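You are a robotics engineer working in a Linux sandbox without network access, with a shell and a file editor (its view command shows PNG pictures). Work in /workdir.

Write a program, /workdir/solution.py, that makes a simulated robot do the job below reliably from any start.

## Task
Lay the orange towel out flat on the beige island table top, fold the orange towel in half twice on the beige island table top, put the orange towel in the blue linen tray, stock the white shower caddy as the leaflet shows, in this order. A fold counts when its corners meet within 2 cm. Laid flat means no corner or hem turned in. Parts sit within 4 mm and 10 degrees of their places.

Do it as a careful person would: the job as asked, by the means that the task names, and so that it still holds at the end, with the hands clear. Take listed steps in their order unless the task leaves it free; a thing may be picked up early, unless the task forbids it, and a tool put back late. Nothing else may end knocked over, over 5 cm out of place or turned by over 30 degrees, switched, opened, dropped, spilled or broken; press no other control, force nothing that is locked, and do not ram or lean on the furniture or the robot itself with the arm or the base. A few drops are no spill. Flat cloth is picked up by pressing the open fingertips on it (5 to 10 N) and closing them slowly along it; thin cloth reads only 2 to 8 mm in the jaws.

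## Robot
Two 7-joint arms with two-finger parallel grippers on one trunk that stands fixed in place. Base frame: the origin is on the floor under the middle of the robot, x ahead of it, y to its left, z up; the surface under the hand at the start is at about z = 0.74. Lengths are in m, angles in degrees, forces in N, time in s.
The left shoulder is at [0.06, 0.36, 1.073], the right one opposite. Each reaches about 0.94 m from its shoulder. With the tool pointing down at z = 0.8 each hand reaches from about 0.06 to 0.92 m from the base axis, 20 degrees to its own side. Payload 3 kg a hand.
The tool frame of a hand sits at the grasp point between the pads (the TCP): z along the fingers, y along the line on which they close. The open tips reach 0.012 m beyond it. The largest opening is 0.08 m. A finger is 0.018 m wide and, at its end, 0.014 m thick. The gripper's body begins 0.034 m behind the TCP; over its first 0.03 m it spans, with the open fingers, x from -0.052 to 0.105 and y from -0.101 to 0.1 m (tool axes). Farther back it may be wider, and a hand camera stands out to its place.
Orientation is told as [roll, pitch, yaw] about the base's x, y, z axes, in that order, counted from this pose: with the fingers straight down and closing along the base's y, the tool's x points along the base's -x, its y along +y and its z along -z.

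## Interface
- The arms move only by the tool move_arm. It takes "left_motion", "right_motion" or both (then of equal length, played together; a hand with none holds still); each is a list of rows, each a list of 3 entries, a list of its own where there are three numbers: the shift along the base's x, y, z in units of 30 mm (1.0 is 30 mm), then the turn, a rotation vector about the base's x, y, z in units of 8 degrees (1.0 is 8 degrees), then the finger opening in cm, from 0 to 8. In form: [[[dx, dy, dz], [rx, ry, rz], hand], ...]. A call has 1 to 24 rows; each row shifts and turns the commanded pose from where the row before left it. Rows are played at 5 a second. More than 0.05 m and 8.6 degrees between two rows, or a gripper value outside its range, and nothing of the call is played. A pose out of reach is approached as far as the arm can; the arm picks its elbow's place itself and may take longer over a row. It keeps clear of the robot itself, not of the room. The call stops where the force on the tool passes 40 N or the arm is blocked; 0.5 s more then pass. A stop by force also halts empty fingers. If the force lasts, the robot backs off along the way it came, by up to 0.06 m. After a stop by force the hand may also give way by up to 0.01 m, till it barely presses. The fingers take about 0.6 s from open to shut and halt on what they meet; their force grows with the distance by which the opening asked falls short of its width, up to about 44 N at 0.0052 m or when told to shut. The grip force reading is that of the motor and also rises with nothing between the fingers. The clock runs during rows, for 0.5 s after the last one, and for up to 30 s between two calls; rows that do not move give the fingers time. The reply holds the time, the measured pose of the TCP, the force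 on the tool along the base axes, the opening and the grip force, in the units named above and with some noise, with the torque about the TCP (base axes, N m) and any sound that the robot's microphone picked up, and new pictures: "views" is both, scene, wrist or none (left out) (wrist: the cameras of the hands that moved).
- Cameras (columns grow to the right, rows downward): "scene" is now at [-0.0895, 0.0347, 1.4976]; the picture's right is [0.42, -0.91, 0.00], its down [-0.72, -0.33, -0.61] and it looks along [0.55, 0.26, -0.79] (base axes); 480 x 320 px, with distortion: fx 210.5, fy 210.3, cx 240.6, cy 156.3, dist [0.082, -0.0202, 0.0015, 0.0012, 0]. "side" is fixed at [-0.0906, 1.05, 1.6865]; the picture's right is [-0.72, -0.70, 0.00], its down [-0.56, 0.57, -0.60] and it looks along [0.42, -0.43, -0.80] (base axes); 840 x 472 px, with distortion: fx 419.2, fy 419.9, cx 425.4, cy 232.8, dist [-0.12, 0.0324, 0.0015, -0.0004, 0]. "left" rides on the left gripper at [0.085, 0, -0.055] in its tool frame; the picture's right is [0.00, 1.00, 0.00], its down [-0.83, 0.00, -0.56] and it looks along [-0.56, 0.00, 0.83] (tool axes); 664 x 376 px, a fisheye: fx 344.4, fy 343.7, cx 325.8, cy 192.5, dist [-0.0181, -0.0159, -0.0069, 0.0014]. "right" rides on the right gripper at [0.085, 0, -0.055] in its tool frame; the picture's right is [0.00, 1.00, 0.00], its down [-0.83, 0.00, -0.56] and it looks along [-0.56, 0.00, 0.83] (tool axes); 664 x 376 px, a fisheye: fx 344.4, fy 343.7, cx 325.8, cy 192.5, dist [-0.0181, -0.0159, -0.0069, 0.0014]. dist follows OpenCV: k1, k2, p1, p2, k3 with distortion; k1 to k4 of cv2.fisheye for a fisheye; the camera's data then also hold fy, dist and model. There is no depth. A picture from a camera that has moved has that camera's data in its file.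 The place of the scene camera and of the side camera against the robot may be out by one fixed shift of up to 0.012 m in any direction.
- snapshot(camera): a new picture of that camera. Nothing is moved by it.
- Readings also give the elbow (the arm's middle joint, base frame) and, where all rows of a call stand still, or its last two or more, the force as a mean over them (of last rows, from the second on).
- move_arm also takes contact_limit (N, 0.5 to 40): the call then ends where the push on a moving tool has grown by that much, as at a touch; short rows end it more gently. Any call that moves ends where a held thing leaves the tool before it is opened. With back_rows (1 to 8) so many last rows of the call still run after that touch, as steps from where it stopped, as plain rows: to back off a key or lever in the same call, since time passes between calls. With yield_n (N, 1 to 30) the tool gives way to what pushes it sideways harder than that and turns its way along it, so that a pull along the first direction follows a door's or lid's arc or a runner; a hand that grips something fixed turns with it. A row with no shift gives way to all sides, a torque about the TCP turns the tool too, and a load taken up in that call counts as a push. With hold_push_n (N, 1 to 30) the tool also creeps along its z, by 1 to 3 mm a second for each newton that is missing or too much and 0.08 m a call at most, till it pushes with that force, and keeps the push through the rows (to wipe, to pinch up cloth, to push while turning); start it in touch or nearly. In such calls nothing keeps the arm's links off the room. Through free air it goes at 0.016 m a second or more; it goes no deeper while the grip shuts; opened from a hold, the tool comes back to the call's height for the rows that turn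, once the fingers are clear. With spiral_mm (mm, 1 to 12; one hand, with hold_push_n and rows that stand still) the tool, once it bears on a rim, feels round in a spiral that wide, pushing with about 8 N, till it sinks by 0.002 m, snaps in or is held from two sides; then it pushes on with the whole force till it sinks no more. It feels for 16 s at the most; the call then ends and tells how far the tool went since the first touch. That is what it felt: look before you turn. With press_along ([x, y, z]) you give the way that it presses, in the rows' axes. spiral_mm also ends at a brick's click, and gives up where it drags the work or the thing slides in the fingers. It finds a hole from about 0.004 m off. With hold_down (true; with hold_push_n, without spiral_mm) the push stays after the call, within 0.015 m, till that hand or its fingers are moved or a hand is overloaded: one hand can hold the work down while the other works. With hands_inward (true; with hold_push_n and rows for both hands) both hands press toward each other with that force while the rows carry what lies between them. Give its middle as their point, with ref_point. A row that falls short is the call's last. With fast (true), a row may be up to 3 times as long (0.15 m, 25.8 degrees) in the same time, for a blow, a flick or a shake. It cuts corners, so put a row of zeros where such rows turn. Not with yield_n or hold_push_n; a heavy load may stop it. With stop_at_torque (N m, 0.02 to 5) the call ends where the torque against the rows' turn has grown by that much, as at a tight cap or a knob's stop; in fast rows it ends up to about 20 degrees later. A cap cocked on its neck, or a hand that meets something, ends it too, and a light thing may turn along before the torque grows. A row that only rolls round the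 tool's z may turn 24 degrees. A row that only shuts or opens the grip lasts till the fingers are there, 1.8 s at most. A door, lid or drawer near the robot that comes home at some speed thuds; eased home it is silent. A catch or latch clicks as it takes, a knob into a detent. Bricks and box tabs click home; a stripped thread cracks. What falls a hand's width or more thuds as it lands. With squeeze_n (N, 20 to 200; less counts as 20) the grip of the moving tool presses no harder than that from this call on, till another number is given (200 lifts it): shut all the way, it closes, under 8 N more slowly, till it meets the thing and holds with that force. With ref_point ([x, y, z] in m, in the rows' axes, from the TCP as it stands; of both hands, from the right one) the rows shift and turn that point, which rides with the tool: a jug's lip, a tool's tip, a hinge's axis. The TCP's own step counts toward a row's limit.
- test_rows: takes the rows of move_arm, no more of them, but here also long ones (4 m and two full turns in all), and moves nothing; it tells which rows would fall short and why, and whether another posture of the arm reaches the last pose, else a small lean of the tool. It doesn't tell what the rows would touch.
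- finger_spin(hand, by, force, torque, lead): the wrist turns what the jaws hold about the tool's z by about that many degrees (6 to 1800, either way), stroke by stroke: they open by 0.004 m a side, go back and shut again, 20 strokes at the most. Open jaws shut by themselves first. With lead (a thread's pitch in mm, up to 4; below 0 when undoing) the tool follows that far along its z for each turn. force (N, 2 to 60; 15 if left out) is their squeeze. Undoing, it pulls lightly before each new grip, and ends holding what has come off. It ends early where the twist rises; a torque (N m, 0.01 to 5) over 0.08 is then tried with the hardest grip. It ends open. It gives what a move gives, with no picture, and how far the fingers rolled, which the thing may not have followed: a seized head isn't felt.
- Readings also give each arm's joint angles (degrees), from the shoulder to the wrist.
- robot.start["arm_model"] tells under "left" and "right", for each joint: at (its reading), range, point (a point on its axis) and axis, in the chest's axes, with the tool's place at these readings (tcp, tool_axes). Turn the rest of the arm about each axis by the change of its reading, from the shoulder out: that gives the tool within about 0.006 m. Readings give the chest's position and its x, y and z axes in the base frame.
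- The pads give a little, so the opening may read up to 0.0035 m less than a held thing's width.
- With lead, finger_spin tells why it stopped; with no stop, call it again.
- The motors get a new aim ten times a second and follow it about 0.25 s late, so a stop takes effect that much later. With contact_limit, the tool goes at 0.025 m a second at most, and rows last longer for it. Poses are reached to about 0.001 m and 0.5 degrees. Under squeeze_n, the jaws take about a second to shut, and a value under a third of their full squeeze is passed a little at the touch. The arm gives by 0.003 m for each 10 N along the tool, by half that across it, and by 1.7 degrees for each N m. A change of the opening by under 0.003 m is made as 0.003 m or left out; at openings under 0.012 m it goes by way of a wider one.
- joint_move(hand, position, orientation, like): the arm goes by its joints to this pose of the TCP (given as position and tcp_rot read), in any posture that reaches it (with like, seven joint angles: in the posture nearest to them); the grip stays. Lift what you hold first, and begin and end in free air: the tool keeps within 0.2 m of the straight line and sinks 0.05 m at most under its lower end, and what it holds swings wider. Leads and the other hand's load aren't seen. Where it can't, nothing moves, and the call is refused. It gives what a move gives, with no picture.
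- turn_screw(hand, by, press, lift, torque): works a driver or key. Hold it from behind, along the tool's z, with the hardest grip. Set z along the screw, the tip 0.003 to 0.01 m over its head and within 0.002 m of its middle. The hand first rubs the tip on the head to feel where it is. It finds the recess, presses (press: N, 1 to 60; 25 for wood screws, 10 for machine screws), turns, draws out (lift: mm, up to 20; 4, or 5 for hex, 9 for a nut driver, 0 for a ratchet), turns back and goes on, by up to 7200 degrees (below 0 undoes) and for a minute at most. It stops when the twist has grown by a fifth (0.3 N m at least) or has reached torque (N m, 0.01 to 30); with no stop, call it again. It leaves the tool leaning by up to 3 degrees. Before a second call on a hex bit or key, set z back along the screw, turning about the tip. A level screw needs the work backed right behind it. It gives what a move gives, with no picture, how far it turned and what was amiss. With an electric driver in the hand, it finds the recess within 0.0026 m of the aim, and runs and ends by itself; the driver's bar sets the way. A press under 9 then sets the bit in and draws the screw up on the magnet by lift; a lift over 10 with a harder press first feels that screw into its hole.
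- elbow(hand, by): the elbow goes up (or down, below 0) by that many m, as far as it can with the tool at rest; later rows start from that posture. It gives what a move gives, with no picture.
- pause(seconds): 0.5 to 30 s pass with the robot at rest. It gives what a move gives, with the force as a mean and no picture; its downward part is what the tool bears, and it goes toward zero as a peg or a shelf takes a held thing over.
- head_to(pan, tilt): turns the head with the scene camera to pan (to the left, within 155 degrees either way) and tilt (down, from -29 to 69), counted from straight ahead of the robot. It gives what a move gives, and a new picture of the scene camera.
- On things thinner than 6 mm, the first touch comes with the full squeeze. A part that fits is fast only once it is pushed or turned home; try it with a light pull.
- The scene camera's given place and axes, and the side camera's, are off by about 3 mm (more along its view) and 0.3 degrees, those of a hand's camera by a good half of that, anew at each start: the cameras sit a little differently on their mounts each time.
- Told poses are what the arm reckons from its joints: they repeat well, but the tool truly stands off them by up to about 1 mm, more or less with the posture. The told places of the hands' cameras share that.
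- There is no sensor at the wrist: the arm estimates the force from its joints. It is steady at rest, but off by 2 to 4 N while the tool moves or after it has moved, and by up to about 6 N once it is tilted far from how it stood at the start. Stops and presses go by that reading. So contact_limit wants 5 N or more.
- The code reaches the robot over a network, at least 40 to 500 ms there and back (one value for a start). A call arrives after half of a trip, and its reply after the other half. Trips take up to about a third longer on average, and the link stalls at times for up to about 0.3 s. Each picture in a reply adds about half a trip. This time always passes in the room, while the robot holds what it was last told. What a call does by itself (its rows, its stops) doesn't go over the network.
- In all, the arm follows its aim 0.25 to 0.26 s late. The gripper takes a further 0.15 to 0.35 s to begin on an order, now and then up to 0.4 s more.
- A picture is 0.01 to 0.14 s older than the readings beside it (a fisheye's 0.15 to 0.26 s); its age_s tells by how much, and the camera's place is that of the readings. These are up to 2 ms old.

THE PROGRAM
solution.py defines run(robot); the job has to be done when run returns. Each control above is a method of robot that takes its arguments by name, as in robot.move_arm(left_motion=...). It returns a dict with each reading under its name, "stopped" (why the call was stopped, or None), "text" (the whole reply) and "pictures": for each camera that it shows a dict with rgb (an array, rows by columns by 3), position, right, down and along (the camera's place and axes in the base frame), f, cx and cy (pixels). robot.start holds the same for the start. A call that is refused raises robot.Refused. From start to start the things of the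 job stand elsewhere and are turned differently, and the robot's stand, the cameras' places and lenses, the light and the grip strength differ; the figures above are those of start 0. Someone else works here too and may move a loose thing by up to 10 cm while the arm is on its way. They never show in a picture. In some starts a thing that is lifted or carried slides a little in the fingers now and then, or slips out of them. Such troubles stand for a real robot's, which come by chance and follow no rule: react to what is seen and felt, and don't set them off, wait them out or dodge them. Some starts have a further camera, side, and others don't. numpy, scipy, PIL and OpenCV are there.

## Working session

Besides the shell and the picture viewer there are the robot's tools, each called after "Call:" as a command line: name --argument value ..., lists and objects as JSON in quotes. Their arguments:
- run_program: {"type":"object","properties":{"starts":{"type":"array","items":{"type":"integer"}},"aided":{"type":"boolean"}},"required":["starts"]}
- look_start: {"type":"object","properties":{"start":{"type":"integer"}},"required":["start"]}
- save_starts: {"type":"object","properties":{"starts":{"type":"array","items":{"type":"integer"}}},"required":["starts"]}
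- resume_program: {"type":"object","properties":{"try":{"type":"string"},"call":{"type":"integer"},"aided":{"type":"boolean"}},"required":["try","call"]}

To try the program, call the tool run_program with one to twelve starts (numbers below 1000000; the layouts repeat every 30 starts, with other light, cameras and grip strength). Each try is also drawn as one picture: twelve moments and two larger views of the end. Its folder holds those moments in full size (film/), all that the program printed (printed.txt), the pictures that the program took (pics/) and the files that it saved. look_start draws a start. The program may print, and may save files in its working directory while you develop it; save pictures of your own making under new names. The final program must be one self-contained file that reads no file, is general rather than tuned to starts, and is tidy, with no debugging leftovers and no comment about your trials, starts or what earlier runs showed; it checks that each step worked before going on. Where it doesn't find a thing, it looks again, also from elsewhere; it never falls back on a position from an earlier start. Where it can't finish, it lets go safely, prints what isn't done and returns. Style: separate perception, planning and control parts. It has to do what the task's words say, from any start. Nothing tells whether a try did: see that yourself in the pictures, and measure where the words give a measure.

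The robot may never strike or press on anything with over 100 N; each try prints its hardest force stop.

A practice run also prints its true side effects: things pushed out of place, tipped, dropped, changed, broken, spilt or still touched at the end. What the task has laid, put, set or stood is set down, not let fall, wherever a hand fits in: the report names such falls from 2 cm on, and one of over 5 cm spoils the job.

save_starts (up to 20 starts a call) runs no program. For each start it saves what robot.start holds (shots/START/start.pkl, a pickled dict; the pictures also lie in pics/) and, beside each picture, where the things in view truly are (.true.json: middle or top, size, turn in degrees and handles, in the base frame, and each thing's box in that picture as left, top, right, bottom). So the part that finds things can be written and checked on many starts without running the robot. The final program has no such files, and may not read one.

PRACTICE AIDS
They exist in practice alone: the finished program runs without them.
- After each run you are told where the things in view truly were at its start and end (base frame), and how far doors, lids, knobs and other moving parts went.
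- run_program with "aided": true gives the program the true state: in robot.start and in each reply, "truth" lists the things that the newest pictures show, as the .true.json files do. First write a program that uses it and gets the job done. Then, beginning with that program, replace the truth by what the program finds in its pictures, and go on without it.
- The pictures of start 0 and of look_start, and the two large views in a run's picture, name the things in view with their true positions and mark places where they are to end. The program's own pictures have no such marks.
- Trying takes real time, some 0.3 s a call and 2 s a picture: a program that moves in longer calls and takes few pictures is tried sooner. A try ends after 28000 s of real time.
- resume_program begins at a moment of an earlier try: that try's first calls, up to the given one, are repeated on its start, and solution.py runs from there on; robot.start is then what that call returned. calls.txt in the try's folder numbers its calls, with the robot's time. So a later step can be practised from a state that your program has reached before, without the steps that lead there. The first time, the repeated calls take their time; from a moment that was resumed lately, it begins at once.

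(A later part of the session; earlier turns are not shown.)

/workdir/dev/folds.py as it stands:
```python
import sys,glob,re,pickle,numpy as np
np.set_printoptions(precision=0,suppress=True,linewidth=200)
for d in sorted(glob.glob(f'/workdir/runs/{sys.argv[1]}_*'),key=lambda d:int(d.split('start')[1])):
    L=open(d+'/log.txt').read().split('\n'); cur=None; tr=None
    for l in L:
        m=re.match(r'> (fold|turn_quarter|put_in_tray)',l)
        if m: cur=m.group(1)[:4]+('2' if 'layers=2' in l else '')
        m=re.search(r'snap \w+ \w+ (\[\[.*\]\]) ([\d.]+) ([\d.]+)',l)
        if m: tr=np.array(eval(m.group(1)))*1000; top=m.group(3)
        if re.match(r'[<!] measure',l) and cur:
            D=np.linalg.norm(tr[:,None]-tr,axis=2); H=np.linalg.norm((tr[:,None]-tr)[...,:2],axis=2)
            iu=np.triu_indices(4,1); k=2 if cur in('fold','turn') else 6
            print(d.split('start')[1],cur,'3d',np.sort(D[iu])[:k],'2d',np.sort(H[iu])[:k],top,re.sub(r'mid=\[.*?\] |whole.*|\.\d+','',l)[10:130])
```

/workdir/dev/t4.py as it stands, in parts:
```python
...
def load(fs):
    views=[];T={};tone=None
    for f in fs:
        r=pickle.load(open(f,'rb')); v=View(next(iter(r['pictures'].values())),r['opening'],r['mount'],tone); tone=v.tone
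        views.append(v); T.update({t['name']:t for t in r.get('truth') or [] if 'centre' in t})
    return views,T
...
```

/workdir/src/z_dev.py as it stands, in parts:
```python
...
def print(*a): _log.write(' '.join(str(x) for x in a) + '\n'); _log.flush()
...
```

```bash
cd /workdir && sed -n 1,300p src/b_see.py
```

```text
# ======================================================================================================
# Perception
# ======================================================================================================

# Colours as directions and least strengths in the plane (log red/green, log blue/green), counted from
# the table's own beige, so that neither brightness nor colour cast matters.
COLOURS = {"pink": (3, 78, 0.155), "purple": (56, 92, 0.31), "blue": (108, 152, 0.40), "green": (192, 228, 0.40),
           "yellow": (256, 287, 0.33), "orange": (289, 340, 0.30)}
BEIGE = np.array([0.07, -0.17])


def commonest(pairs, guess, reach):
    """The commonest of the pairs of values that lie within reach of a guess."""
    counts, *edges = np.histogram2d(*pairs.T, 50, np.column_stack([guess - reach, guess + reach]))
    cell = np.unravel_index(ndimage.gaussian_filter(counts, 1.5).argmax(), counts.shape)
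    return np.array([edge[index:index + 2].mean() for edge, index in zip(edges, cell)])


class View:
    """A picture of a hand camera, with its geometry and its colours."""

    def __init__(self, picture, opening, mount=np.zeros(6), tone=None):
        self.rgb = np.asarray(picture["rgb"])
        u, _, vt = np.linalg.svd(np.array([picture["right"], picture["down"], picture["along"]], float))
        self.told = np.array(picture["position"], float), u @ vt
        self.focal = np.array([picture["f"], picture["fy"]])
        self.middle = np.array([picture["cx"], picture["cy"]])
        self.distortion = np.array(picture["dist"], float)
        self.remount(mount)
        self.usable, self.masks = self._usable(opening), {}
        self._measure_colours(tone)

    def remount(self, mount):
        """Correct the camera's told pose by a shift and a turn in its own axes."""
        place, axes = self.told
        self.place, self.axes = place + mount[:3] @ axes, turn(mount[3:]).T @ axes

    def _stretch(self, angle):
        square = np.minimum(angle, 1.35) ** 2
        return 1 + square * np.polyval(self.distortion[::-1], square)

    def _pixels(self, local):
        off_axis = np.hypot(local[..., 0], local[..., 1]) + 1e-12
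        angle = np.arctan2(off_axis, local[..., 2])
        return local[..., :2] * (angle * self._stretch(angle) / off_axis)[..., None] * self.focal + self.middle

    def project(self, points):
        return self._pixels((points - self.place) @ self.axes.T)

    def rays(self, pixels):
        flat = (pixels - self.middle) / self.focal
        radius = norm(flat) + 1e-12
        angle = radius
        for _ in range(8):
            angle = radius / self._stretch(angle)
        return np.concatenate([flat * (np.sin(angle) / radius)[..., None], np.cos(angle)[..., None]], -1) @ self.axes

    def on_level(self, pixels, z):
        rays = self.rays(pixels)
        return self.place + rays * ((z - self.place[2]) / np.minimum(rays[..., 2], -1e-3))[..., None]

    def sample(self, image, points):
        """Values of a one-channel image where the points appear; 0 outside the picture."""
        pixels = self.project(points)
        return ndimage.map_coordinates(image, [pixels[..., 1], pixels[..., 0]], np.float32, order=1)

    def shows(self, points, solids=()):
        """Which points lie in the picture with neither the fingers nor one of the solids before them."""
        return (self.sample(self.usable, points) > 0.99) & in_sight(points, self.place, solids)

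    def _usable(self, opening):
        """The part of the picture that is not taken by the lens's rim or the hand's own fingers."""
        height, width = self.rgb.shape[:2]
        columns, rows = np.meshgrid(np.arange(width), np.arange(height))
        usable = (norm((np.dstack([columns, rows]) - self.middle) / self.focal) < 1.0).astype(np.uint8)
        for side, section in itertools.product((-1, 1), FINGER):
            points = section.reshape(-1, 3) * (1, side, 1) + Y * side * opening / 2
            hull = cv2.convexHull(np.round(self._pixels((points - CAMERA_PLACE) @ CAMERA_AXES.T)).astype(np.int32))
            cv2.fillConvexPoly(usable, hull, 0)
        return cv2.erode(usable, np.ones((11, 11), np.uint8), borderType=cv2.BORDER_CONSTANT, borderValue=0)

    def _measure_colours(self, tone):
        """Count the colours from the table's; where little of it shows, from the tone that it had before."""
        smooth = cv2.GaussianBlur(self.rgb.astype(np.float32), (0, 0), 0.8) + 3
        self.grey = self.rgb.astype(np.float32).mean(2)
        chroma, bright = np.log(smooth[..., ::2] / smooth[..., 1:2]), (smooth[..., 1] > 100) & (self.usable > 0)
        self.tone = tone or (commonest(chroma[bright], BEIGE, 0.25), 180.0)
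        table = (norm(chroma - self.tone[0]) < 0.05) & bright
        if table.sum() > 20000:
            self.tone = np.median(chroma[table], 0), np.median(smooth[..., 1][table])
        self.chroma, self.light = chroma - self.tone[0], smooth[..., 1] / self.tone[1]
        self.strength = norm(self.chroma) * (smooth.max(2) > 35)
        self.hue = np.degrees(np.arctan2(self.chroma[..., 1], self.chroma[..., 0])) % 360

    def mask(self, colour):
        if colour not in self.masks:
            self.masks[colour] = self._mask(colour)
        return self.masks[colour]

    def _mask(self, colour):
        low, high, least = COLOURS[colour]
        mask = ((self.hue > low) & (self.hue < high) & (self.strength > least)).astype(np.uint8) & self.usable
        if colour == "pink":
            mask &= (self.hue < 50) | (cv2.dilate(self.mask("purple"), np.ones((15, 15), np.uint8)) == 0)
        return mask if colour == "purple" else cv2.morphologyEx(mask, cv2.MORPH_OPEN, np.ones((3, 3), np.uint8))

    def bare_table(self):
        return ((self.strength < 0.11) & (self.chroma[..., 1] < 0.06) & (self.light > 0.5)).astype(np.uint8) & self.usable

    def bare_board(self):
        return ((np.abs(self.hue - 152) < 22) & (np.abs(self.strength - 0.17) < 0.07) & (self.light > 0.4)) * self.usable


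class Plan:
    """A level grid over the table, for laying pictures out as if seen from straight above."""

    def __init__(self, low, high, step, z):
        self.low, self.step = np.array(low[:2], float), step
        self.points = lattice(np.arange(low[0], high[0], step), np.arange(low[1], high[1], step), [z])[:, :, 0]

    def share(self, views, image_of):
        """For each cell: the share of the views seeing it that mark it, and the number that see it."""
        seen = sum(view.sample(view.usable, self.points) for view in views)
        marked = sum(view.sample(image_of(view), self.points) for view in views)
        return marked / np.maximum(seen, 0.5), seen

    def place(self, cells):
        """Places of (column, row) pairs, the way OpenCV gives them."""
        return self.low + np.asarray(cells, float)[..., ::-1] * self.step

    def lookup(self, image, points):
        cells = (np.asarray(points)[..., :2] - self.low) / self.step
        return ndimage.map_coordinates(image.astype(np.float32), [cells[..., 0], cells[..., 1]], order=1)


# ---- The towel, the tray and the table's edge --------------------------------------------------------

Corner = namedtuple("Corner", "tip inward flaw")


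def largest_patch(view, colour):
    """The pixels round the largest patch of a colour."""
    mask = view.mask(colour)
    if mask.sum() > 500:
        mask = mask & (view.strength > 0.45 * np.percentile(view.strength[mask > 0], 60))
    pixels = max(cv2.findContours(mask, cv2.RETR_EXTERNAL, cv2.CHAIN_APPROX_NONE)[0], key=cv2.contourArea, default=None)
    if pixels is None or cv2.contourArea(pixels) < 1200:
        raise Trouble(f"no large {colour} thing is in view")
    return pixels[:, 0]


class Outline:
    """The rim of the largest patch of a colour, laid on a level, as points 1 mm apart that run to the left."""

    def __init__(self, view, colour, z):
        self.view, pixels = view, largest_patch(view, colour)
        points = view.on_level(ndimage.gaussian_filter1d(pixels.astype(float), 1.2, axis=0, mode="wrap"), z).clip(-2, 2)
        hidden = cv2.dilate(1 - view.usable, np.ones((7, 7), np.uint8))[pixels[:, 1], pixels[:, 0]]
        run = np.append(0, np.cumsum(norm(np.diff(points, axis=0))))
        marks = np.arange(0, run[-1], 0.001)
        self.points = np.column_stack([np.interp(marks, run, column) for column in points.T])
        self.hidden = np.interp(marks, run, hidden) > 0
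        self.area = np.cross(self.points, np.roll(self.points, -1, 0))[:, 2].sum() / 2
        if self.area < 0:
            self.points, self.hidden, self.area = self.points[::-1], self.hidden[::-1], -self.area
        self.middle = (self.points.min(0) + self.points.max(0)) / 2

    def _opening(self, near, far):
        """At each point: the angle between the rim's chords from near to far mm on either side, and its bisector."""
        ahead, behind = (unit(np.roll(self.points, side * far, 0) - np.roll(self.points, side * near, 0)) for side in (-1, 1))
        return np.degrees(np.arctan2(np.cross(ahead, behind)[:, 2], (ahead * behind).sum(1))) % 360, ahead + behind

    def corners(self):
        """The pointed places, those first that look most like a true corner of the cloth."""
        angles, inward = self._opening(0, 30)
        flaws = np.abs(self._opening(16, 36)[0] - 89) + np.abs(self._opening(4, 16)[0] - 96)
        pointed = (angles == ndimage.minimum_filter1d(angles, 60, mode="wrap")) & (angles < 150)
        pointed &= ~ndimage.maximum_filter1d(self.hidden, 30, mode="wrap")
        return [Corner(self.points[index], heading(inward[index]), flaws[index])
                for index in sorted(np.nonzero(pointed)[0], key=flaws.__getitem__)]


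class Rectangle:
    """The rectangle whose sides follow an outline; its x is the axis nearest to the base's x."""

    def __init__(self, outline):
        angle = wrap(cv2.minAreaRect(outline.points[:, :2].astype(np.float32))[2], 90)
        for _ in range(3):
            self.rotation = turn(angle * Z)
            local = (outline.points @ self.rotation)[:, :2]
            low, high = local.min(0), local.max(0)
            self.extent = high - low
            shares = (local - (low + high) / 2) / self.extent
            sides, slopes = [], []
            for axis, sign in itertools.product((0, 1), (-1, 1)):
                side = local[(sign * shares[:, axis] > 0.2) & (np.abs(shares[:, 1 - axis]) < 0.38)]
                if len(side) < 20:
                    raise Trouble("the outline is no rectangle")
                sides.append(np.median(side[:, axis]))
                slopes.append(np.polyfit(side[:, 1 - axis], side[:, axis], 1)[0] * (1 if axis else -1))
            angle += np.degrees(np.average(slopes, weights=np.repeat(self.extent[::-1] ** 2, 2)))
        self.yaw, sides = heading(self.rotation[:, 0]), np.reshape(sides, (2, 2))
        self.size = sides[:, 1] - sides[:, 0]
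        self.middle = self.rotation @ at_height(sides.mean(1), outline.middle[2])
        self.corners = self.middle + np.array([at_height(self.size / 2 * signs, 0) for signs in
                                               ((-1, -1), (1, -1), (1, 1), (-1, 1))]) @ self.rotation.T
        self.corner_gaps = norm(self.corners[:, None] - outline.points).min(1)
        self.bulge = np.abs(Solid(self.middle, (*self.size / 2, 1), self.rotation).distance(outline.points)).max()
        self.whole = not outline.hidden.any()


def hanging_length(view, held):
    """How far the towel hangs down from the point where it is held, seen from its side."""
    try:
        rays = view.rays(largest_patch(view, "orange").astype(float))
    except Trouble:
        return 0.25
    heights = view.place[2] + rays[:, 2] * abs(held[1] - view.place[1]) / np.maximum(np.abs(rays[:, 1]), 0.05)
    return float(np.clip(held[2] - heights.min(), 0.25, np.hypot(TOWEL_LENGTH, TOWEL_WIDTH) - 0.025))


def front_edge(view, tray):
    """The x at which the table begins, from the step from the dark floor to the beige top before the tray."""
    front = tray.corners[:, 0].min()
    plan = Plan((front - 0.16, tray.middle[1] - 0.05), (front - 0.008, tray.middle[1] + 0.3), 0.001, TABLE_Z)
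    seen = view.sample(view.usable, plan.points) > 0.99
    rises = np.diff(view.sample(view.light, plan.points), axis=0) * (seen[1:] & seen[:-1])
    rises = ndimage.gaussian_filter1d(np.median(rises, 1), 1.5)
    if rises.max() < 0.02:
        raise Trouble("the table's front edge is not in view")
    return plan.points[rises.argmax(), 0, 0]


# ---- The items for the caddy -------------------------------------------------------------------------

def colour_patches(view, colour, distance=None):
    """The labels of the patches of a colour small enough to be (part of) an item, and the mask of the larger ones."""
    _, labels, stats, centres = cv2.connectedComponentsWithStats(view.mask(colour))
    distance = distance or norm(view.on_level(centres, BOARD_Z + 0.03) - view.place)
    index = np.arange(len(stats), dtype=np.int32)
    large = (stats[:, 2:4].max(1) / view.focal[0] * distance > 0.16) & (index > 0)
    return (index * (~large & (stats[:, 4] >= 12))).take(labels), large.astype(np.uint8).take(labels)


class Silhouette:
    """An item's coloured part in one view, as planes through the camera that touch it all round.

    It is made of the patches that lie mostly within a margin of where the given points appear.
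    """

    def __init__(self, view, item, points, margin):
        self.view, self.normals = view, np.empty((0, 3))
        distance = norm(points.mean(0) - view.place)
        labels, self.merged = colour_patches(view, item.colour, distance)
        self.mask = (labels > 0).astype(np.uint8)
        rows, columns = np.nonzero(self.mask)
        rays, index = view.rays(np.stack([columns, rows], -1).astype(float)), labels[rows, columns]
        close = (rays @ unit(points - view.place).T).max(1) > np.cos(margin / distance)
        rays = rays[(np.bincount(index, close) > 0.6 * np.bincount(index))[index]]
        if len(rays) < 40:
            return
        ahead = unit(rays.mean(0))
        across = unit(np.cross(ahead, view.axes[1]))
        angles = np.radians(np.arange(0, 360, 10.0))[:, None]
        outward = np.cos(angles) * across + np.sin(angles) * np.cross(ahead, across)
        slopes = (rays / (rays @ ahead)[:, None] @ outward.T).max(0) + 0.2 / view.focal[0]
        self.normals = unit(outward - slopes[:, None] * ahead)


def fit_pose(item, pose, silhouettes, freedoms, others, spreads=(0.003, 0.0)):
    """Move a pose till the item's hull touches the planes of the silhouettes.

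    Each row of freedoms is a shift and a turn by one standard deviation.  Returns the pose and the
    misfit, from 0 (all planes are touched) to 1.
    """
    amounts, moved, misfit = np.zeros(len(freedoms)), pose, 1.0
    for spread in spreads:
        hull = carried(item.hull, moved)
        hiding = [*others, *(part.placed(moved) for part in item.trim)]
        planes = []
        for silhouette in silhouettes:
            view = silhouette.view
            normals = silhouette.normals[view.shows(hull, hiding)[(hull @ silhouette.normals.T).argmax(0)]]
            noise = np.full(len(normals), 0.0002 + 0.8 * norm(moved[0] - view.place) / view.focal[0])
            planes.append(np.column_stack([normals, normals @ view.place, noise]))
        planes = np.vstack(planes)
        if len(planes) < 8:
            return moved, 1.0
        normals, offsets, noise = planes[:, :3], planes[:, 3], planes[:, 4]
        for _ in range(6):
            arms = item.hull @ moved[1].T
            arms = arms[(arms @ normals.T).argmax(0)]
            gaps = ((arms + moved[0]) * normals).sum(1) - offsets
            slopes = np.hstack([normals, np.radians(np.cross(arms, normals))]) @ freedoms.T
            weights = 1 / (spread ** 2 + noise ** 2 + gaps ** 2)
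            amounts -= np.linalg.solve(slopes.T * weights @ slopes + np.eye(len(amounts)),
                                       slopes.T @ (weights * gaps) + amounts)
            motion = amounts @ freedoms
            moved = pose[0] + motion[:3], turn(motion[3:]) @ pose[1]
        misfit = np.mean(gaps ** 2 / (gaps ** 2 + 4 * noise ** 2))
```

```bash
cd /workdir && python dev/folds.py 044; grep -n "" runs/044_start184/log.txt | sed -n '/> fold .*layers=1/,/> do/p' | cut -c1-330 | head -120; cat dev/lib2.py
```

```text
180 fold 3d [6. 8.] 2d [3. 4.] 0.771 Rect(yaw=0 size=[235 285] ext=[242 294] gaps=[3 1  5 2] bulge=9 
180 turn 3d [6. 8.] 2d [3. 4.] 0.753 Rect(yaw=-8 size=[291 235] ext=[295 242] gaps=[6 3 4 0] bulge=5 
180 fold2 3d [ 7. 10. 16. 22. 22. 22.] 2d [ 5.  8.  9. 12. 17. 20.] 0.782 Rect(yaw=-5 size=[153 232] ext=[161  242] gaps=[ 4  5 12 13] bulge=10 
180 put_ 3d [11. 17. 25. 61. 64. 66.] 2d [11. 14. 23. 61. 63. 66.] 0.793 Rect(yaw=-0 size=[222 152 ] ext=[233 157] gaps=[12 10  3  22] bulge=20 
184 fold 3d [6. 6.] 2d [1. 3.] 0.767 Rect(yaw=0 size=[235 287 ] ext=[244 296] gaps=[3 0  6 3] bulge=10 
184 turn 3d [6. 6.] 2d [1. 4.] 0.753 Rect(yaw=-9 size=[291  234] ext=[294  243] gaps=[6 2 2 0] bulge=7 
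184 fold2 3d [15. 21. 26. 27. 29. 38.] 2d [15. 17. 26. 27. 28. 37.] 0.776 Rect(yaw=-1 size=[155 244] ext=[164 254] gaps=[ 3  2 18 15] bulge=14 
184 put_ 3d [19. 22. 30. 37. 39. 45.] 2d [15. 19. 30. 34. 35. 42.] 0.788 Rect(yaw=4 size=[228 154] ext=[233 157] gaps=[ 6 12  4 12] bulge=11 
193 fold 3d [5. 7.] 2d [2. 5.] 0.771 Rect(yaw=0 size=[235 288] ext=[241 298] gaps=[1 3  3 2] bulge=7 
193 turn 3d [5. 7.] 2d [1. 5.] 0.754 Rect(yaw=-7 size=[291 235] ext=[297 244] gaps=[4 2 4 1] bulge=6 
193 fold2 3d [ 8. 12. 18. 28. 35. 37.] 2d [ 6. 10. 13. 24. 34. 37.] 0.777 Rect(yaw=-2 size=[156  241] ext=[163 249] gaps=[ 9  3 11  6] bulge=7 
193 put_ 3d [10. 31. 32. 35. 36. 38.] 2d [ 6. 28. 32. 34. 35. 38.] 0.78 Rect(yaw=3 size=[229 153] ext=[236 157] gaps=[7 7  3  7 ] bulge=6 
197 fold 3d [ 6. 10.] 2d [3. 3.] 0.767 Rect(yaw=0 size=[236 286] ext=[246 298] gaps=[3 0 7 4] bulge=11 
197 turn 3d [ 6. 10.] 2d [2. 3.] 0.754 Rect(yaw=-8 size=[292 235] ext=[299  243] gaps=[4 3 5 2 ] bulge=6 
197 fold2 3d [ 8. 10. 16. 31. 35. 37.] 2d [ 3. 10. 12. 24. 32. 33.] 0.775 Rect(yaw=-0 size=[159 242] ext=[162 252] gaps=[8 7 6 6] bulge=7 
197 put_ 3d [ 6. 11. 14. 33. 34. 34.] 2d [ 2. 11. 11. 27. 29. 32.] 0.78 Rect(yaw=7 size=[235 156 ] ext=[241 162] gaps=[5 8 1 4] bulge=7 
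199 fold 3d [6. 6.] 2d [2. 3.] 0.77 Rect(yaw=1 size=[235 289] ext=[243 298] gaps=[3 1 5 1] bulge=8 
199 turn 3d [5. 6.] 2d [2. 4.] 0.753 Rect(yaw=-7 size=[291 235] ext=[294 242] gaps=[5 2 3 0] bulge=6 
199 fold2 3d [ 9. 13. 21. 21. 30. 36.] 2d [ 9. 11. 18. 19. 29. 36.] 0.776 Rect(yaw=-4 size=[154 242] ext=[162 248] gaps=[ 9  4 10  9] bulge=8 
199 put_ 3d [13. 29. 39. 57. 64. 76.] 2d [12. 28. 39. 57. 64. 75.] 0.786 Rect(yaw=-3 size=[223 153] ext=[239 158] gaps=[ 7  7  11  4] bulge=11 
200 fold 3d [6. 7.] 2d [4. 4.] 0.769 Rect(yaw=1 size=[235 292] ext=[243 302] gaps=[4  3 5 1] bulge=6 
200 turn 3d [6. 7.] 2d [3. 4.] 0.752 Rect(yaw=-7 size=[291 235] ext=[294 243 ] gaps=[4 1 2  0] bulge=6 
200 fold2 3d [13. 15. 18. 21. 26. 27.] 2d [ 6. 15. 16. 20. 25. 26.] 0.779 Rect(yaw=-5 size=[155  242] ext=[166 245] gaps=[ 5  2 16 15] bulge=11 
200 put_ 3d [ 12.  26.  30.  85.  90. 100.] 2d [ 10.  25.  30.  85.  90. 100.] 0.783 Rect(yaw=8 size=[225 154] ext=[235  162] gaps=[ 4 14 29  5] bulge=20 
201 fold 3d [6. 7.] 2d [3. 4.] 0.782 Rect(yaw=-0 size=[235 281] ext=[239 292] gaps=[4 2 7 2 ] bulge=7 
201 turn 3d [6. 7.] 2d [3. 4.] 0.78 Rect(yaw=-9 size=[290 235] ext=[295 241] gaps=[6 2 5 7] bulge=8 
201 fold2 3d [11. 12. 20. 22. 28. 33.] 2d [11. 11. 15. 18. 25. 32.] 0.778 Rect(yaw=-3 size=[157 242] ext=[162 249] gaps=[ 6  4 15  7] bulge=11 
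201 put_ 3d [12. 27. 34. 47. 48. 54.] 2d [12. 20. 31. 47. 48. 51.] 0.777 Rect(yaw=2 size=[235 158] ext=[243 164] gaps=[ 5 10  4  6] bulge=8 
203 fold 3d [6. 6.] 2d [2. 4.] 0.762 Rect(yaw=0 size=[234 288] ext=[245 296] gaps=[1 0 5 2] bulge=9 
203 turn 3d [6. 7.] 2d [3. 4.] 0.754 Rect(yaw=-8 size=[291 234] ext=[295 243] gaps=[6 2 5 0] bulge=7 
203 fold2 3d [12. 13. 19. 19. 23. 29.] 2d [ 9. 13. 14. 15. 22. 29.] 0.777 Rect(yaw=-3 size=[156 241] ext=[159 246] gaps=[ 4  2 16 10 ] bulge=11 
203 put_ 3d [27. 28. 59. 67. 85. 89.] 2d [27. 28. 59. 67. 85. 89.] 0.792  the layers do not meet: the towel measures [0 0] m
169:> fold Rect(mid=[0.534 0.346] yaw=1.7 size=[475.288 292.213] ext=[478.404 297.421] gaps=[3.729 0.667 3.772 1.777] bulge=3.8 whole=True) layers=1 aside=0.0000 real=585
170:> pinch {left: P([0.5298, 0.4643, 0.76] z=[0.0, -0.05, -1.0] x=91.7), right: P([0.5369, 0.2282, 0.76] z=[-0.0, 0.05, -1.0] x=-88.3)} 1 real=585
171:> pressing_height 1 real=585
172:< pressing_height 0.7581
173:> pressing_height 1 real=585
174:< pressing_height 0.7581
175:  94 t=170 m  l: [0.5302, 0.4638, 0.8179] [-0.3, -3.0, -88.3] F[-0.7, -0.3, 0.1] o=0.055 j=[-23, 18, 9, 140, 0, 23, -102] r: [0.5365, 0.2278, 0.8175] [0.0, -2.5, 91.6] F[-0.4, 0.2, 0.0] o=0.0545 j=[35, 58, 23, 72, -22, 53, -31] 
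176:  95 t=171 m  l: [0.5303, 0.4644, 0.7833] [0.2, -2.8, -88.4] F[-1.1, 0.2, -1.1] o=0.055 j=[-22, 23, 8, 139, -2, 18, -101] r: [0.5373, 0.2286, 0.7832] [0.3, -2.9, 91.6] F[-1.4, 1.2, -0.3] o=0.0545 j=[35, 62, 22, 70, -23, 51, -31] 
177:  96 t=172 m {'contact_limit': 12} l: [0.5294, 0.4643, 0.7581] [0.2, -2.8, -88.4] F[-0.8, -1.1, -0.2] o=0.055 j=[-21, 27, 7, 138, -2, 15, -101] r: [0.537, 0.2281, 0.7582] [-0.2, -3.3, 91.6] F[0.4, 0.9, 1.5] o=0.0546 j=[36, 64, 22, 69, -23, 48, -31] 
178:  97 t=179 m {'hold_push_n': 8} l: [0.5307, 0.4647, 0.7563] [0.1, -2.9, -88.2] F[-0.4, 0.2, 8.1] o=0.0069 j=[-22, 28, 8, 138, -2, 15, -101] r: [0.5377, 0.229, 0.7566] [-0.1, -3.5, 91.6] F[-0.6, -1.6, 7.8] o=0.0064 j=[36, 64, 22, 69, -23, 48, -31] 
179:  98 t=183 m  l: [0.3503, 0.4691, 1.014] [-29.9, -2.5, -88.2] F[0.6, 1.7, 0.5] o=0.004 j=[-26, -19, 8, 145, -4, 83, -106] r: [0.3508, 0.233, 1.0132] [29.7, -2.4, 88.7] F[-0.9, -0.6, 0.2] o=0.0038 j=[28, 37, 38, 84, 6, 78, -29] 
180:> check_layers [left, right] 1 real=658
181:  99 t=185 m  l: [0.2527, 0.4694, 0.8375] [-50.1, -2.1, -87.6] F[1.2, 1.4, -0.1] o=0.0039 j=[-29, 7, 8, 155, -14, 68, -97] r: [0.2522, 0.233, 0.8377] [50.1, -2.2, 87.8] F[-0.7, 1.6, 1.9] o=0.0038 j=[29, 53, 39, 93, 16, 66, -37] 
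182:  100 t=190 m  l: [0.5395, 0.4698, 0.8283] [-25.6, -2.8, -88.9] F[0.3, 2.2, -0.9] o=0.0039 j=[-26, 27, 14, 118, -10, 62, -95] r: [0.5403, 0.2337, 0.8279] [26.3, -13.4, 83.2] F[-1.0, 0.0, 1.0] o=0.0036 j=[30, 67, 27, 55, 4, 68, -45] 
183:> check_layers [left, right] 1 real=707
184:  101 t=191 m  l: [0.6045, 0.4702, 0.7719] [-4.7, -3.1, -89.6] F[1.1, -0.1, -1.3] o=0.0039 j=[-27, 34, 14, 120, -11, 32, -94] r: [0.6037, 0.2338, 0.7725] [5.0, -14.7, 89.0] F[-2.1, -0.3, 1.8] o=0.0036 j=[35, 72, 19, 53, -5, 50, -46] 
185:  102 t=192 m  l: [0.6046, 0.4701, 0.772] [-4.7, -3.1, -89.6] F[1.4, -0.3, -1.7] o=0.0299 j=[-27, 34, 14, 120, -11, 32, -94] r: [0.6034, 0.2336, 0.7727] [4.6, -15.0, 89.1] F[-1.2, -0.5, 1.1] o=0.0296 j=[35, 71, 19, 54, -5, 50, -46] 
186:  103 t=195 m  l: [0.6545, 0.4694, 0.8597] [10.0, -2.9, -90.6] F[-0.1, 1.0, -0.2] o=0.0299 j=[-32, 26, 20, 122, -8, 24, -97] r: [0.655, 0.2339, 0.8603] [-10.1, -14.8, 92.5] F[0.1, 0.5, 0.6] o=0.0296 j=[36, 64, 14, 56, -11, 44, -44] 
187:> measure [0.486 0.352 0.   ] [0.2376, 0.2952] 2 real=736
188:> look [0.486 0.352 0.   ] 0.3800 0.7460 real=736
189:  104 t=197 m  r: [0.4222, 0.0212, 1.0191] [-0.1, 0.0, 45.0] F[-1.3, 0.6, -1.3] o=0.08 j=[34, 0, 12, 127, 0, 53, 2] 
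190:  105 t=200 m  l: [0.485, 0.2949, 1.0436] [0.1, 23.2, -90.2] F[-0.1, 0.2, -0.8] o=0.08 j=[-17, -18, 33, 140, -15, 62, -68] r: [0.4221, 0.0227, 1.0204] [0.0, 0.1, 44.9] F[-1.3, 0.9, 0.4] o=0.08 j=[34, 0, 12, 127, 0, 54, 2] 
191:  106 snap left look [[0.39, 0.207, 0.748], [0.391, 0.503, 0.749], [0.392, 0.503, 0.743], [0.392, 0.205, 0.743]] 0.5 0.767
192:< look Outline(mid=[0.507 0.354] area=0.485 hidden=244)
193:RECT Rect(mid=[0.504 0.351] yaw=0.2 size=[235.777 287.13 ] ext=[244.267 296.994] gaps=[3.744 0.62  6.939 3.711] bulge=10.0 whole=False)
194:CORNERS [([0.39, 0.208], 46, 1), ([0.626, 0.209], 135, 8)]
195:< measure Rect(mid=[0.504 0.351] yaw=0.2 size=[235.777 287.13 ] ext=[244.267 296.994] gaps=[3.744 0.62  6.939 3.711] bulge=10.0 whole=False)
196:< fold Rect(mid=[0.504 0.351] yaw=0.2 size=[235.777 287.13 ] ext=[244.267 296.994] gaps=[3.744 0.62  6.939 3.711] bulge=10.0 whole=False)
197:> turn_quarter Rect(mid=[0.504 0.351] yaw=0.2 size=[235.777 287.13 ] ext=[244.267 296.994] gaps=[3.744 0.62  6.939 3.711] bulge=10.0 whole=False) real=746
198:> slide [0.504 0.351 0.746] [0.482 0.372 0.   ] -89.8075 89.8075 layers=2 real=746
199:> pressing_height 2 real=746
200:< pressing_height 0.7627
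201:> pressing_height 2 real=746
202:< pressing_height 0.7627
203:  107 t=202 m  l: [0.5038, 0.351, 0.8224] [-0.1, 0.1, -89.7] F[-1.6, 0.6, -0.2] o=0.08 j=[-22, 14, 20, 147, -14, 20, -78] r: [0.4216, 0.0212, 1.0204] [0.0, 0.1, 44.9] F[-0.8, 0.9, 0.2] o=0.08 j=[34, 0, 12, 127, 0, 54, 2] 
204:  108 t=203 m  l: [0.504, 0.3508, 0.7628] [-0.1, 0.1, -89.7] F[-0.7, 0.5, 0.9] o=0.08 j=[-15, 24, 12, 145, -23, 13, -71] 
205:  109 t=204 m {'hold_push_n': 7} l: [0.5041, 0.3508, 0.7601] [0.0, 0.1, -89.7] F[-1.4, 0.0, 4.9] o=0.08 j=[-15, 25, 12, 144, -24, 12, -71] 
206:  110 t=207 m {'hold_push_n': 7} l: [0.4824, 0.3713, 0.759] [0.0, -0.7, -0.5] F[0.5, -0.7, 7.1] o=0.08 j=[2, 22, -2, 150, 6, 8, -7] 
207:  111 t=208 m  l: [0.4818, 0.3716, 0.836] [0.1, -0.6, -0.4] F[-0.6, 0.5, -1.1] o=0.08 j=[5, 8, -6, 152, 2, 19, -4] 
208:> measure [0.482 0.372 0.   ] [0.2950, 0.2370] layers=2 real=777
209:> look [0.482 0.372 0.   ] 0.3800 0.7460 real=777
210:  112 t=212 m  l: [0.4816, 0.3154, 1.0429] [0.0, 23.6, -89.9] F[-0.8, 1.7, -3.0] o=0.08 j=[15, -16, 0, 140, -26, 64, -62] r: [0.4217, 0.0215, 1.0203] [0.0, 0.1, 44.9] F[-1.3, -0.1, 1.2] o=0.08 j=[34, 0, 12, 127, 0, 54, 2] 
211:  113 snap left look [[0.607, 0.235, 0.748], [0.321, 0.284, 0.749], [0.321, 0.285, 0.743], [0.61, 0.237, 0.743]] 0.5 0.753
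212:< look Outline(mid=[0.481 0.377] area=0.486 hidden=0)
213:RECT Rect(mid=[0.481 0.373] yaw=-9.0 size=[291.02  234.919] ext=[294.81  243.046] gaps=[6.757 2.251 2.771 0.407] bulge=7.4 whole=True)
214:CORNERS [([0.608, 0.237], 127, 5), ([0.357, 0.517], -55, 6), ([0.322, 0.286], 36, 6), ([0.639, 0.47], -144, 9)]
215:< measure Rect(mid=[0.481 0.373] yaw=-9.0 size=[291.02  234.919] ext=[294.81  243.046] gaps=[6.757 2.251 2.771 0.407] bulge=7.4 whole=True)
216:< turn_quarter Rect(mid=[0.481 0.373] yaw=-9.0 size=[291.02  234.919] ext=[294.81  243.046] gaps=[6.757 2.251 2.771 0.407] bulge=7.4 whole=True)
217:> fold Rect(mid=[0.481 0.373] yaw=-9.0 size=[291.02  234.919] ext=[294.81  243.046] gaps=[6.757 2.251 2.771 0.407] bulge=7.4 whole=True) layers=2 aside=-0.0150 real=784
218:> pinch {left: P([0.4936, 0.4615, 0.76] z=[-0.01, -0.05, -1.0] x=81.0), right: P([0.4658, 0.2847, 0.76] z=[0.01, 0.05, -1.0] x=-99.0)} 2 real=784
219:> pressing_height 2 real=784
220:< pressing_height 0.7627
221:> pressing_height 2 real=784
222:< pressing_height 0.7627
223:  114 t=215 m  l: [0.493, 0.4612, 0.8225] [-0.3, -3.0, -99.0] F[-0.8, -0.3, -1.9] o=0.065 j=[-10, 13, -2, 147, 8, 22, -120] r: [0.4663, 0.2848, 0.822] [-0.1, -3.2, 81.3] F[-2.3, -0.3, 1.3] o=0.065 j=[47, 56, 16, 71, -15, 51, -17] 
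224:  115 t=216 m  l: [0.4938, 0.462, 0.7874] [0.1, -3.4, -99.0] F[1.7, 0.9, -1.5] o=0.065 j=[-15, 19, 2, 146, 8, 17, -120] r: [0.466, 0.2843, 0.788] [0.3, -2.9, 80.8] F[0.5, -0.3, 0.1] o=0.065 j=[47, 60, 15, 70, -15, 50, -17] 
225:  116 t=217 m {'contact_limit': 12} l: [0.4939, 0.4613, 0.7628] [0.1, -2.7, -98.5] F[-0.6, 0.4, -0.7] o=0.065 j=[-15, 24, 2, 145, 8, 13, -119] r: [0.4653, 0.285, 0.7635] [-0.1, -3.2, 81.3] F[-0.6, 0.6, 1.9] o=0.065 j=[48, 63, 14, 69, -16, 48, -17] 
226:  117 t=221 m {'hold_push_n': 14} l: [0.4954, 0.4609, 0.7584] [0.4, -2.8, -98.4] F[0.3, -0.6, 13.4] o=0.0091 j=[-15, 24, 3, 144, 8, 12, -120] r: [0.4668, 0.2879, 0.7596] [-0.5, -3.5, 81.2] F[-2.0, -1.8, 15.0] o=0.009 j=[48, 64, 14, 67, -16, 48, -17] 
227:    TEXT the left forearm leant on something, up to 6 N
228:  118 t=224 m  l: [0.3504, 0.4256, 0.9184] [-29.8, -2.8, -88.7] F[1.2, -1.5, -1.0] o=0.0081 j=[-14, -10, 2, 153, -2, 67, -99] r: [0.3502, 0.2452, 0.9169] [30.2, -2.5, 88.6] F[-0.4, 2.3, 0.0] o=0.0082 j=[33, 44, 32, 85, 6, 69, -32] 
229:> check_layers [left, right] 2 real=836
230:  119 t=226 m  l: [0.2513, 0.4258, 0.8382] [-50.5, -2.0, -87.5] F[-1.0, 0.5, -0.2] o=0.0079 j=[-14, 5, 1, 158, -8, 68, -95] r: [0.2509, 0.2473, 0.8375] [50.1, -2.0, 87.7] F[-2.0, 1.6, -0.3] o=0.0079 j=[32, 54, 37, 90, 17, 67, -37] 
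231:  120 t=229 m  l: [0.4475, 0.4266, 0.8279] [-50.2, -2.1, -87.9] F[-0.1, 1.8, 0.4] o=0.0079 j=[-12, 29, 4, 120, -5, 82, -94] r: [0.4467, 0.2471, 0.8275] [51.1, -9.4, 78.6] F[-0.8, 2.9, 1.2] o=0.0079 j=[29, 72, 33, 54, 15, 82, -41] 
232:> check_layers [left, right] 2 real=865
233:  121 t=231 m  l: [0.5129, 0.4258, 0.7763] [-10.4, -2.8, -89.4] F[0.9, -1.7, -0.1] o=0.0075 j=[-15, 24, 6, 137, -2, 30, -97] r: [0.5138, 0.2473, 0.7772] [10.5, -3.2, 89.5] F[-1.9, 2.9, 2.6] o=0.0075 j=[41, 66, 17, 60, -6, 60, -38] 
234:  122 t=232 m  l: [0.5125, 0.4257, 0.7765] [-9.9, -2.5, -89.4] F[1.2, 1.5, -0.4] o=0.0296 j=[-15, 24, 6, 137, -2, 30, -97] r: [0.5137, 0.2472, 0.7762] [9.8, -3.0, 89.5] F[-0.7, 0.2, 1.7] o=0.0296 j=[41, 65, 17, 60, -7, 59, -37] 
235:  123 t=234 m  l: [0.5621, 0.4266, 0.8606] [-10.0, -3.2, -89.4] F[-0.3, 1.2, -0.3] o=0.0296 j=[-15, 17, 7, 128, -1, 45, -97] r: [0.5623, 0.2464, 0.8592] [10.4, -8.9, 88.3] F[-0.4, 1.0, -0.2] o=0.0296 j=[37, 63, 19, 54, -4, 65, -41] 
236:> measure [0.44  0.337 0.   ] [0.1580, 0.2379] 4 real=890
237:> look [0.44  0.337 0.   ] 0.3800 0.7500 real=890
238:  124 t=236 m  r: [0.4217, 0.0217, 1.021] [-0.1, -0.1, 45.0] F[-1.3, 0.2, 1.1] o=0.08 j=[32, 0, 15, 127, 0, 53, 2] 
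239:  125 t=239 m  l: [0.4407, 0.2801, 1.0453] [0.1, 23.0, -90.2] F[0.1, -0.6, -1.3] o=0.0796 j=[-3, -23, 23, 146, -15, 64, -65] r: [0.4217, 0.0222, 1.0193] [-0.1, 0.0, 45.2] F[-0.1, 0.0, -0.5] o=0.08 j=[32, 0, 15, 127, 0, 53, 2] 
240:  126 snap left look [[0.405, 0.206, 0.746], [0.404, 0.223, 0.758], [0.378, 0.231, 0.755], [0.379, 0.216, 0.753]] 0.28 0.776
241:< look Outline(mid=[0.459 0.338] area=0.268 hidden=0)
242:RECT Rect(mid=[0.459 0.337] yaw=-1.6 size=[155.474 244.166] ext=[164.507 254.085] gaps=[ 3.112  2.167 18.071 15.635] bulge=14.3 whole=True)
243:CORNERS [([0.536, 0.216], 130, 11), ([0.379, 0.223], 36, 30), ([0.402, 0.465], -59, 32), ([0.535, 0.436], -148, 62)]
244:< measure Rect(mid=[0.459 0.337] yaw=-1.6 size=[155.474 244.166] ext=[164.507 254.085] gaps=[ 3.112  2.167 18.071 15.635] bulge=14.3 whole=True)
245:< fold Rect(mid=[0.459 0.337] yaw=-1.6 size=[155.474 244.166] ext=[164.507 254.085] gaps=[ 3.112  2.167 18.071 15.635] bulge=14.3 whole=True)
246:> put_in_tray Rect(mid=[0.459 0.337] yaw=-1.6 size=[155.474 244.166] ext=[164.507 254.085] gaps=[ 3.112  2.167 18.071 15.635] bulge=14.3 whole=True) real=899
247:  127 t=242 m  l: [0.4206, 0.6818, 1.0204] [-0.5, -0.1, -45.0] F[-0.6, 0.4, -1.1] o=0.0796 j=[-25, -7, -16, 135, -2, 53, -85] 
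248:  128 t=245 m  r: [0.4895, 0.1216, 1.1114] [0.1, 23.2, 89.9] F[-0.7, 0.4, -1.3] o=0.08 j=[41, 32, 18, 66, -22, 102, -33] 
249:  129 t=246 m  r: [0.4895, 0.1215, 1.1112] [0.2, 23.2, 89.9] F[-0.7, 0.4, -1.3] o=0.08 j=[41, 32, 18, 66, -22, 102, -33] 
250:  130 snap right put_in_tray [[0.405, 0.206, 0.746], [0.404, 0.223, 0.758], [0.378, 0.231, 0.755], [0.379, 0.216, 0.753]] 0.28 0.776
251:> pinch {right: P([0.457, 0.2751, 0.75] z=[0.0, 0.0, -1.0] x=178.4)} layers=4 real=910
252:> pressing_height 4 real=910
253:< pressing_height 0.7719
254:  131 t=249 m  r: [0.4576, 0.2751, 0.8322] [-0.1, 0.0, -1.7] F[-0.5, 0.8, 1.5] o=0.08 j=[52, 53, 8, 73, -8, 54, 63] 
255:  132 t=250 m  r: [0.4564, 0.2752, 0.7967] [-0.1, 0.0, -1.6] F[-1.0, -0.4, -0.2] o=0.08 j=[53, 57, 8, 72, -8, 52, 64] 
256:  133 t=252 m {'contact_limit': 12} r: [0.4567, 0.2753, 0.7722] [-0.1, 0.0, -1.6] F[-1.2, -0.2, 2.3] o=0.08 j=[53, 60, 7, 70, -8, 50, 64] 
257:  134 t=256 m {'hold_push_n': 22} r: [0.4594, 0.2781, 0.7638] [0.9, -0.3, -1.5] F[0.1, 0.5, 22.5] o=0.0157 j=[53, 61, 7, 70, -8, 49, 63] 
258:  135 t=258 m  r: [0.4565, 0.3318, 0.9657] [4.3, -2.5, -1.7] F[-0.7, 0.2, -0.6] o=0.015 j=[56, 53, 8, 55, -7, 68, 64] 
259:> check_layers [right] 4 real=949
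260:  136 t=262 m  r: [0.2753, 0.065, 0.8604] [0.1, -0.5, 89.5] F[0.4, -0.9, 1.0] o=0.0146 j=[36, 11, 26, 142, -10, 28, -19] 
261:  137 t=266 m  r: [0.5673, 0.0667, 0.7961] [0.4, 0.2, 90.8] F[-1.2, 0.5, -1.3] o=0.0144 j=[25, 44, 16, 99, -17, 40, -40] 
262:  138 t=267 m  r: [0.5666, 0.0665, 0.778] [-0.4, 0.0, 90.5] F[-0.7, -0.5, 6.0] o=0.0143 j=[26, 45, 15, 99, -18, 38, -39] 
263:  139 t=268 m {'hold_push_n': 15} r: [0.5676, 0.0672, 0.7755] [-0.4, -0.1, 90.6] F[-2.3, -0.3, 12.5] o=0.0143 j=[26, 46, 15, 99, -18, 38, -39] 
264:  140 t=271 m {'hold_push_n': 15} r: [0.5444, 0.0668, 0.7673] [0.3, -0.1, 90.2] F[2.9, 1.0, 12.9] o=0.0796 j=[26, 45, 15, 103, -18, 36, -38] 
265:> release [right] [0.0800] real=1020
266:  141 t=272 m  r: [0.5441, 0.0669, 0.7672] [0.3, -0.1, 90.3] F[2.1, 0.9, 13.1] o=0.0797 j=[26, 45, 16, 103, -18, 36, -38] 
267:  142 t=273 m  r: [0.541, 0.0653, 0.8389] [-0.3, 0.2, 90.3] F[-0.1, 1.7, 0.6] o=0.08 j=[25, 36, 18, 106, -16, 41, -38] 
268:> measure [0.49  0.066 0.775] [0.244 0.155] layers=6 slack=0.0120 real=1029
269:> look [0.49  0.066 0.775] 0.3800 0.7540 real=1029
270:  143 t=275 m  l: [0.42, 0.6821, 1.0202] [0.2, 0.0, -45.1] F[0.5, -0.6, -0.4] o=0.0796 j=[-25, -8, -16, 135, -3, 52, -85] r: [0.4893, 0.123, 1.0506] [0.2, 23.1, 90.2] F[-1.5, 0.6, -0.6] o=0.08 j=[39, 33, 19, 75, -22, 94, -31] 
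271:  144 snap right look [[0.552, 0.005, 0.747], [0.591, 0.021, 0.762], [0.583, -0.008, 0.763], [0.568, -0.006, 0.747]] 0.26 0.788
272:< look Outline(mid=[0.476 0.06 ] area=0.244 hidden=0)
273:RECT Rect(mid=[0.477 0.061] yaw=4.4 size=[228.468 154.062] ext=[233.999 157.364] gaps=[ 6.186 12.424  4.194 12.456] bulge=11.0 whole=True)
274:CORNERS [([0.587, 0.141], -132, 8), ([0.374, -0.021], 50, 15), ([0.362, 0.116], -36, 35), ([0.582, -0.006], 133, 37)]
275:< measure Rect(mid=[0.477 0.061] yaw=4.4 size=[228.468 154.062] ext=[233.999 157.364] gaps=[ 6.186 12.424  4.194 12.456] bulge=11.0 whole=True)
276:> do real=1035
import sys,time,glob,pickle,re
exec(''.join(open(f).read() for f in sorted(glob.glob('/workdir/src/[a-c]_*.py'))))
np.set_printoptions(precision=3,suppress=True,linewidth=200)
def save(n,im): cv2.imwrite('/workdir/tmp/'+n+'.png',np.ascontiguousarray(im[...,::-1]) if im.ndim==3 else im)
def L(f,mount=None):
    r=pickle.load(open(f,'rb')); m=mount if mount is not None else r.get('mount'); m=np.zeros(6) if m is None else m
    v=View(next(iter(r['pictures'].values())),r.get('opening') or 0.08,m); v.rec=r
    return v,{t['name']:t for t in r.get('truth') or [] if 'centre' in t}
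from sheet import tile
```

```bash
cd /workdir && cat > dev/folds2.py <<'E'
import sys,glob,re,pickle,numpy as np
np.set_printoptions(precision=0,suppress=True,linewidth=200)
for d in sorted(glob.glob(f'/workdir/runs/{sys.argv[1]}_*'),key=lambda d:int(d.split('start')[1])):
    L=open(d+'/log.txt').read().split('\n'); cur=None; tr=None; pin=''
    for l in L:
        m=re.match(r'> (fold|turn_quarter|put_in_tray)',l)
        if m: cur=m.group(1)[:4]+('2' if 'layers=2' in l else ''); pin=''
        if 'hold_push_n' in l: pin+=' '+re.search(r"hold_push_n': (\d+)",l)[1]+':'+'/'.join(re.findall(r'o=0\.(\d+)',l))
        m=re.search(r'snap \w+ \w+ (\[\[.*\]\]) ([\d.]+) ([\d.]+)',l)
        if m: tr=np.array(eval(m.group(1)))*1000; top=m.group(3)
        if re.match(r'[<!] measure',l) and cur in('fold2','put_'):
            t=tr[np.argsort(tr[:,2])]; c=t[1:3].mean(0)
            print(d.split('/')[-1],cur,'dx',t[:,0]-c[0],'dy',t[:,1]-c[1],'z',t[:,2]-740,'order',np.argsort(tr[:,2]),top,pin)
E
python dev/folds2.py 044 | grep fold2; for r in 030 031 032 033 034 035 036; do python dev/folds2.py $r 2>/dev/null| grep fold2; done; ls runs | sed 's/_start.*//' | uniq -c | tr '\n' ' '
```

```text
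044_start180 fold2 dx [10.  2. -2. 18.] dy [-3. -2.  2. -2.] z [ 3.  9. 14. 23.] order [0 3 2 1] 0.782  14:0095/0134
044_start184 fold2 dx [26.  0. -0. 26.] dy [-18.  -8.   8.  -0.] z [ 6. 13. 15. 18.] order [0 3 2 1] 0.776  14:0091/009
044_start193 fold2 dx [10.  0. -0. 34.] dy [ -4.  -3.   3. -12.] z [ 4. 11. 16. 17.] order [0 3 2 1] 0.777  14:0104/0111
044_start197 fold2 dx [11.  1. -1. 30.] dy [  1.   1.  -1. -13.] z [ 3.  5. 13. 23.] order [2 1 0 3] 0.775  14:0084/0106
044_start199 fold2 dx [13.  2. -2. 30.] dy [ -7.  -4.   4. -13.] z [ 4. 11. 14. 15.] order [0 3 2 1] 0.776  14:0093/0096
044_start200 fold2 dx [17.  1. -1. 21.] dy [-10.  -8.   8.  -6.] z [ 4. 11. 13. 16.] order [0 3 2 1] 0.779  14:0108/0099
044_start201 fold2 dx [13.  2. -2. 27.] dy [-5. -5.  5. -9.] z [ 3.  8. 12. 20.] order [0 3 2 1] 0.778  14:0091/0083
044_start203 fold2 dx [10.  2. -2. 24.] dy [-3. -6.  6. -6.] z [ 3. 11. 14. 16.] order [0 3 2 1] 0.777  14:0107/0092
034_start34 fold2 dx [10.  2. -2. 10.] dy [ 2. -2.  2. -6.] z [ 3.  9. 14. 19.] order [0 3 2 1] 0.765  10:0133/0119
034_start57 fold2 dx [12.  2. -2. 14.] dy [-4. -4.  4. -4.] z [ 3. 10. 13. 19.] order [0 3 2 1] 0.768  10:0107/013
034_start66 fold2 dx [13.  2. -2. 10.] dy [ 1. -2.  2. -6.] z [ 3. 10. 14. 17.] order [0 3 2 1] 0.775  10:009/0101
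034_start70 fold2 dx [10.  2. -2. 10.] dy [-2. -3.  3. -6.] z [ 4. 10. 13. 17.] order [0 3 2 1] 0.769  10:0093/0096
034_start72 fold2 dx [12. -0.  0. 12.] dy [-1.  3. -3. -9.] z [ 3.  9. 14. 19.] order [0 3 2 1] 0.77  10:0089/0092
034_start75 fold2 dx [15.  3. -3. 11.] dy [-2. -2.  2. -6.] z [ 3.  9. 11. 19.] order [0 3 2 1] 0.769  10:0127/0097
034_start76 fold2 dx [13.  2. -2.  8.] dy [ 1. -2.  2. -3.] z [ 3.  9. 13. 18.] order [0 3 2 1] 0.767  10:0106/0101
034_start78 fold2 dx [10.  0. -0. 28.] dy [  2.   0.  -0. -14.] z [ 3.  7. 13. 23.] order [2 1 0 3] 0.772  10:0084/008
034_start82 fold2 dx [-12.  17. -17.  -1.] dy [ 0. -6.  6. -5.] z [ 3.  3.  6. 20.] order [0 3 1 2] 0.771  10:007/0091
      1 003       4 004       2 005       1 006       1 007       1 008      12 009       1 010       1 011       1 012       1 013       1 014       1 015       1 016       1 017       1 018       2 019       1 020       1 021       1 022       1 023       1 024       1 025       1 026       1 027       1 028      12 029      12 030      12 031      12 032      12 033      12 034       1 035       1 036       1 037       1 038       1 039       1 040      12 041      12 042      12 043      12 044 
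```

```bash
cd /workdir && python - <<'E'
import pickle,glob
r=pickle.load(open(glob.glob('runs/044_start184/snap_126*')[0],'rb'))
for t in r['truth']:
    if 'towel' in t['name'] or 'tray' in t['name']: print(t)
E
ls runs/044_start184 | head -50; cat runs/044_start184/printed.txt | head; python dev/zm.py 044 180,184,193,197,199,200,201,203 2:3 4 0.15
```

```text
{'name': 'orange towel', 'centre': [0.46, 0.33, 0.751], 'corners': [[0.402, 0.46, 0.759], [0.379, 0.216, 0.753], [0.533, 0.217, 0.764], [0.534, 0.441, 0.743]], 'top_z': 0.776, 'own_corners': [[0.405, 0.206, 0.746], [0.404, 0.223, 0.758], [0.378, 0.231, 0.755], [0.379, 0.216, 0.753]], 'lies_open': 0.28}
{'name': 'blue linen tray', 'top': [0.49, 0.065, 0.744], 'size': [0.214, 0.324], 'yaw': -90.0}
{'name': 'blue linen tray', 'centre': [0.49, 0.065, 0.757], 'size': [0.22, 0.33, 0.035], 'yaw': -90.0, 'tilt': 0, 'foot_top_z': [0.74, 0.775]}
calls.txt
film
film.png
log.txt
pics
printed.txt
snap_003_right_.pkl
snap_006_right_.pkl
snap_011_left_c_survey.pkl
snap_014_left_c_survey.pkl
snap_017_left_c_survey.pkl
snap_020_left_c_survey.pkl
snap_023_left_c_survey.pkl
snap_026_left_c_survey.pkl
snap_029_left_c_locate_caddy.pkl
snap_032_left_c_locate_caddy.pkl
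snap_035_left_c_locate_caddy.pkl
snap_037_left_look.pkl
snap_047_right_take_lowest_corner.pkl
snap_051_right_take_lowest_corner.pkl
snap_066_left_take_short_hem.pkl
snap_086_left_look.pkl
snap_093_left_look.pkl
snap_106_left_look.pkl
snap_113_left_look.pkl
snap_126_left_look.pkl
snap_130_right_put_in_tray.pkl
snap_144_right_look.pkl
snap_149_left_c_survey.pkl
snap_152_left_c_survey.pkl
snap_155_left_c_survey.pkl
snap_158_left_c_survey.pkl
snap_161_left_c_survey.pkl
snap_164_left_c_survey.pkl
snap_167_left_c_locate_caddy.pkl
snap_171_left_c_look.pkl
snap_174_left_c_look.pkl
snap_180_left_c_look.pkl
snap_186_left_c_look.pkl
snap_190_left_c_look.pkl
snap_193_left_c_look.pkl
snap_199_left_c_look.pkl
snap_205_left_c_look.pkl
snap_209_left_c_look.pkl
snap_212_left_c_look.pkl
snap_218_left_c_look.pkl
snap_224_left_c_look.pkl
snap_228_left_c_look.pkl
snap_231_left_c_look.pkl
snap_237_left_c_look.pkl
```

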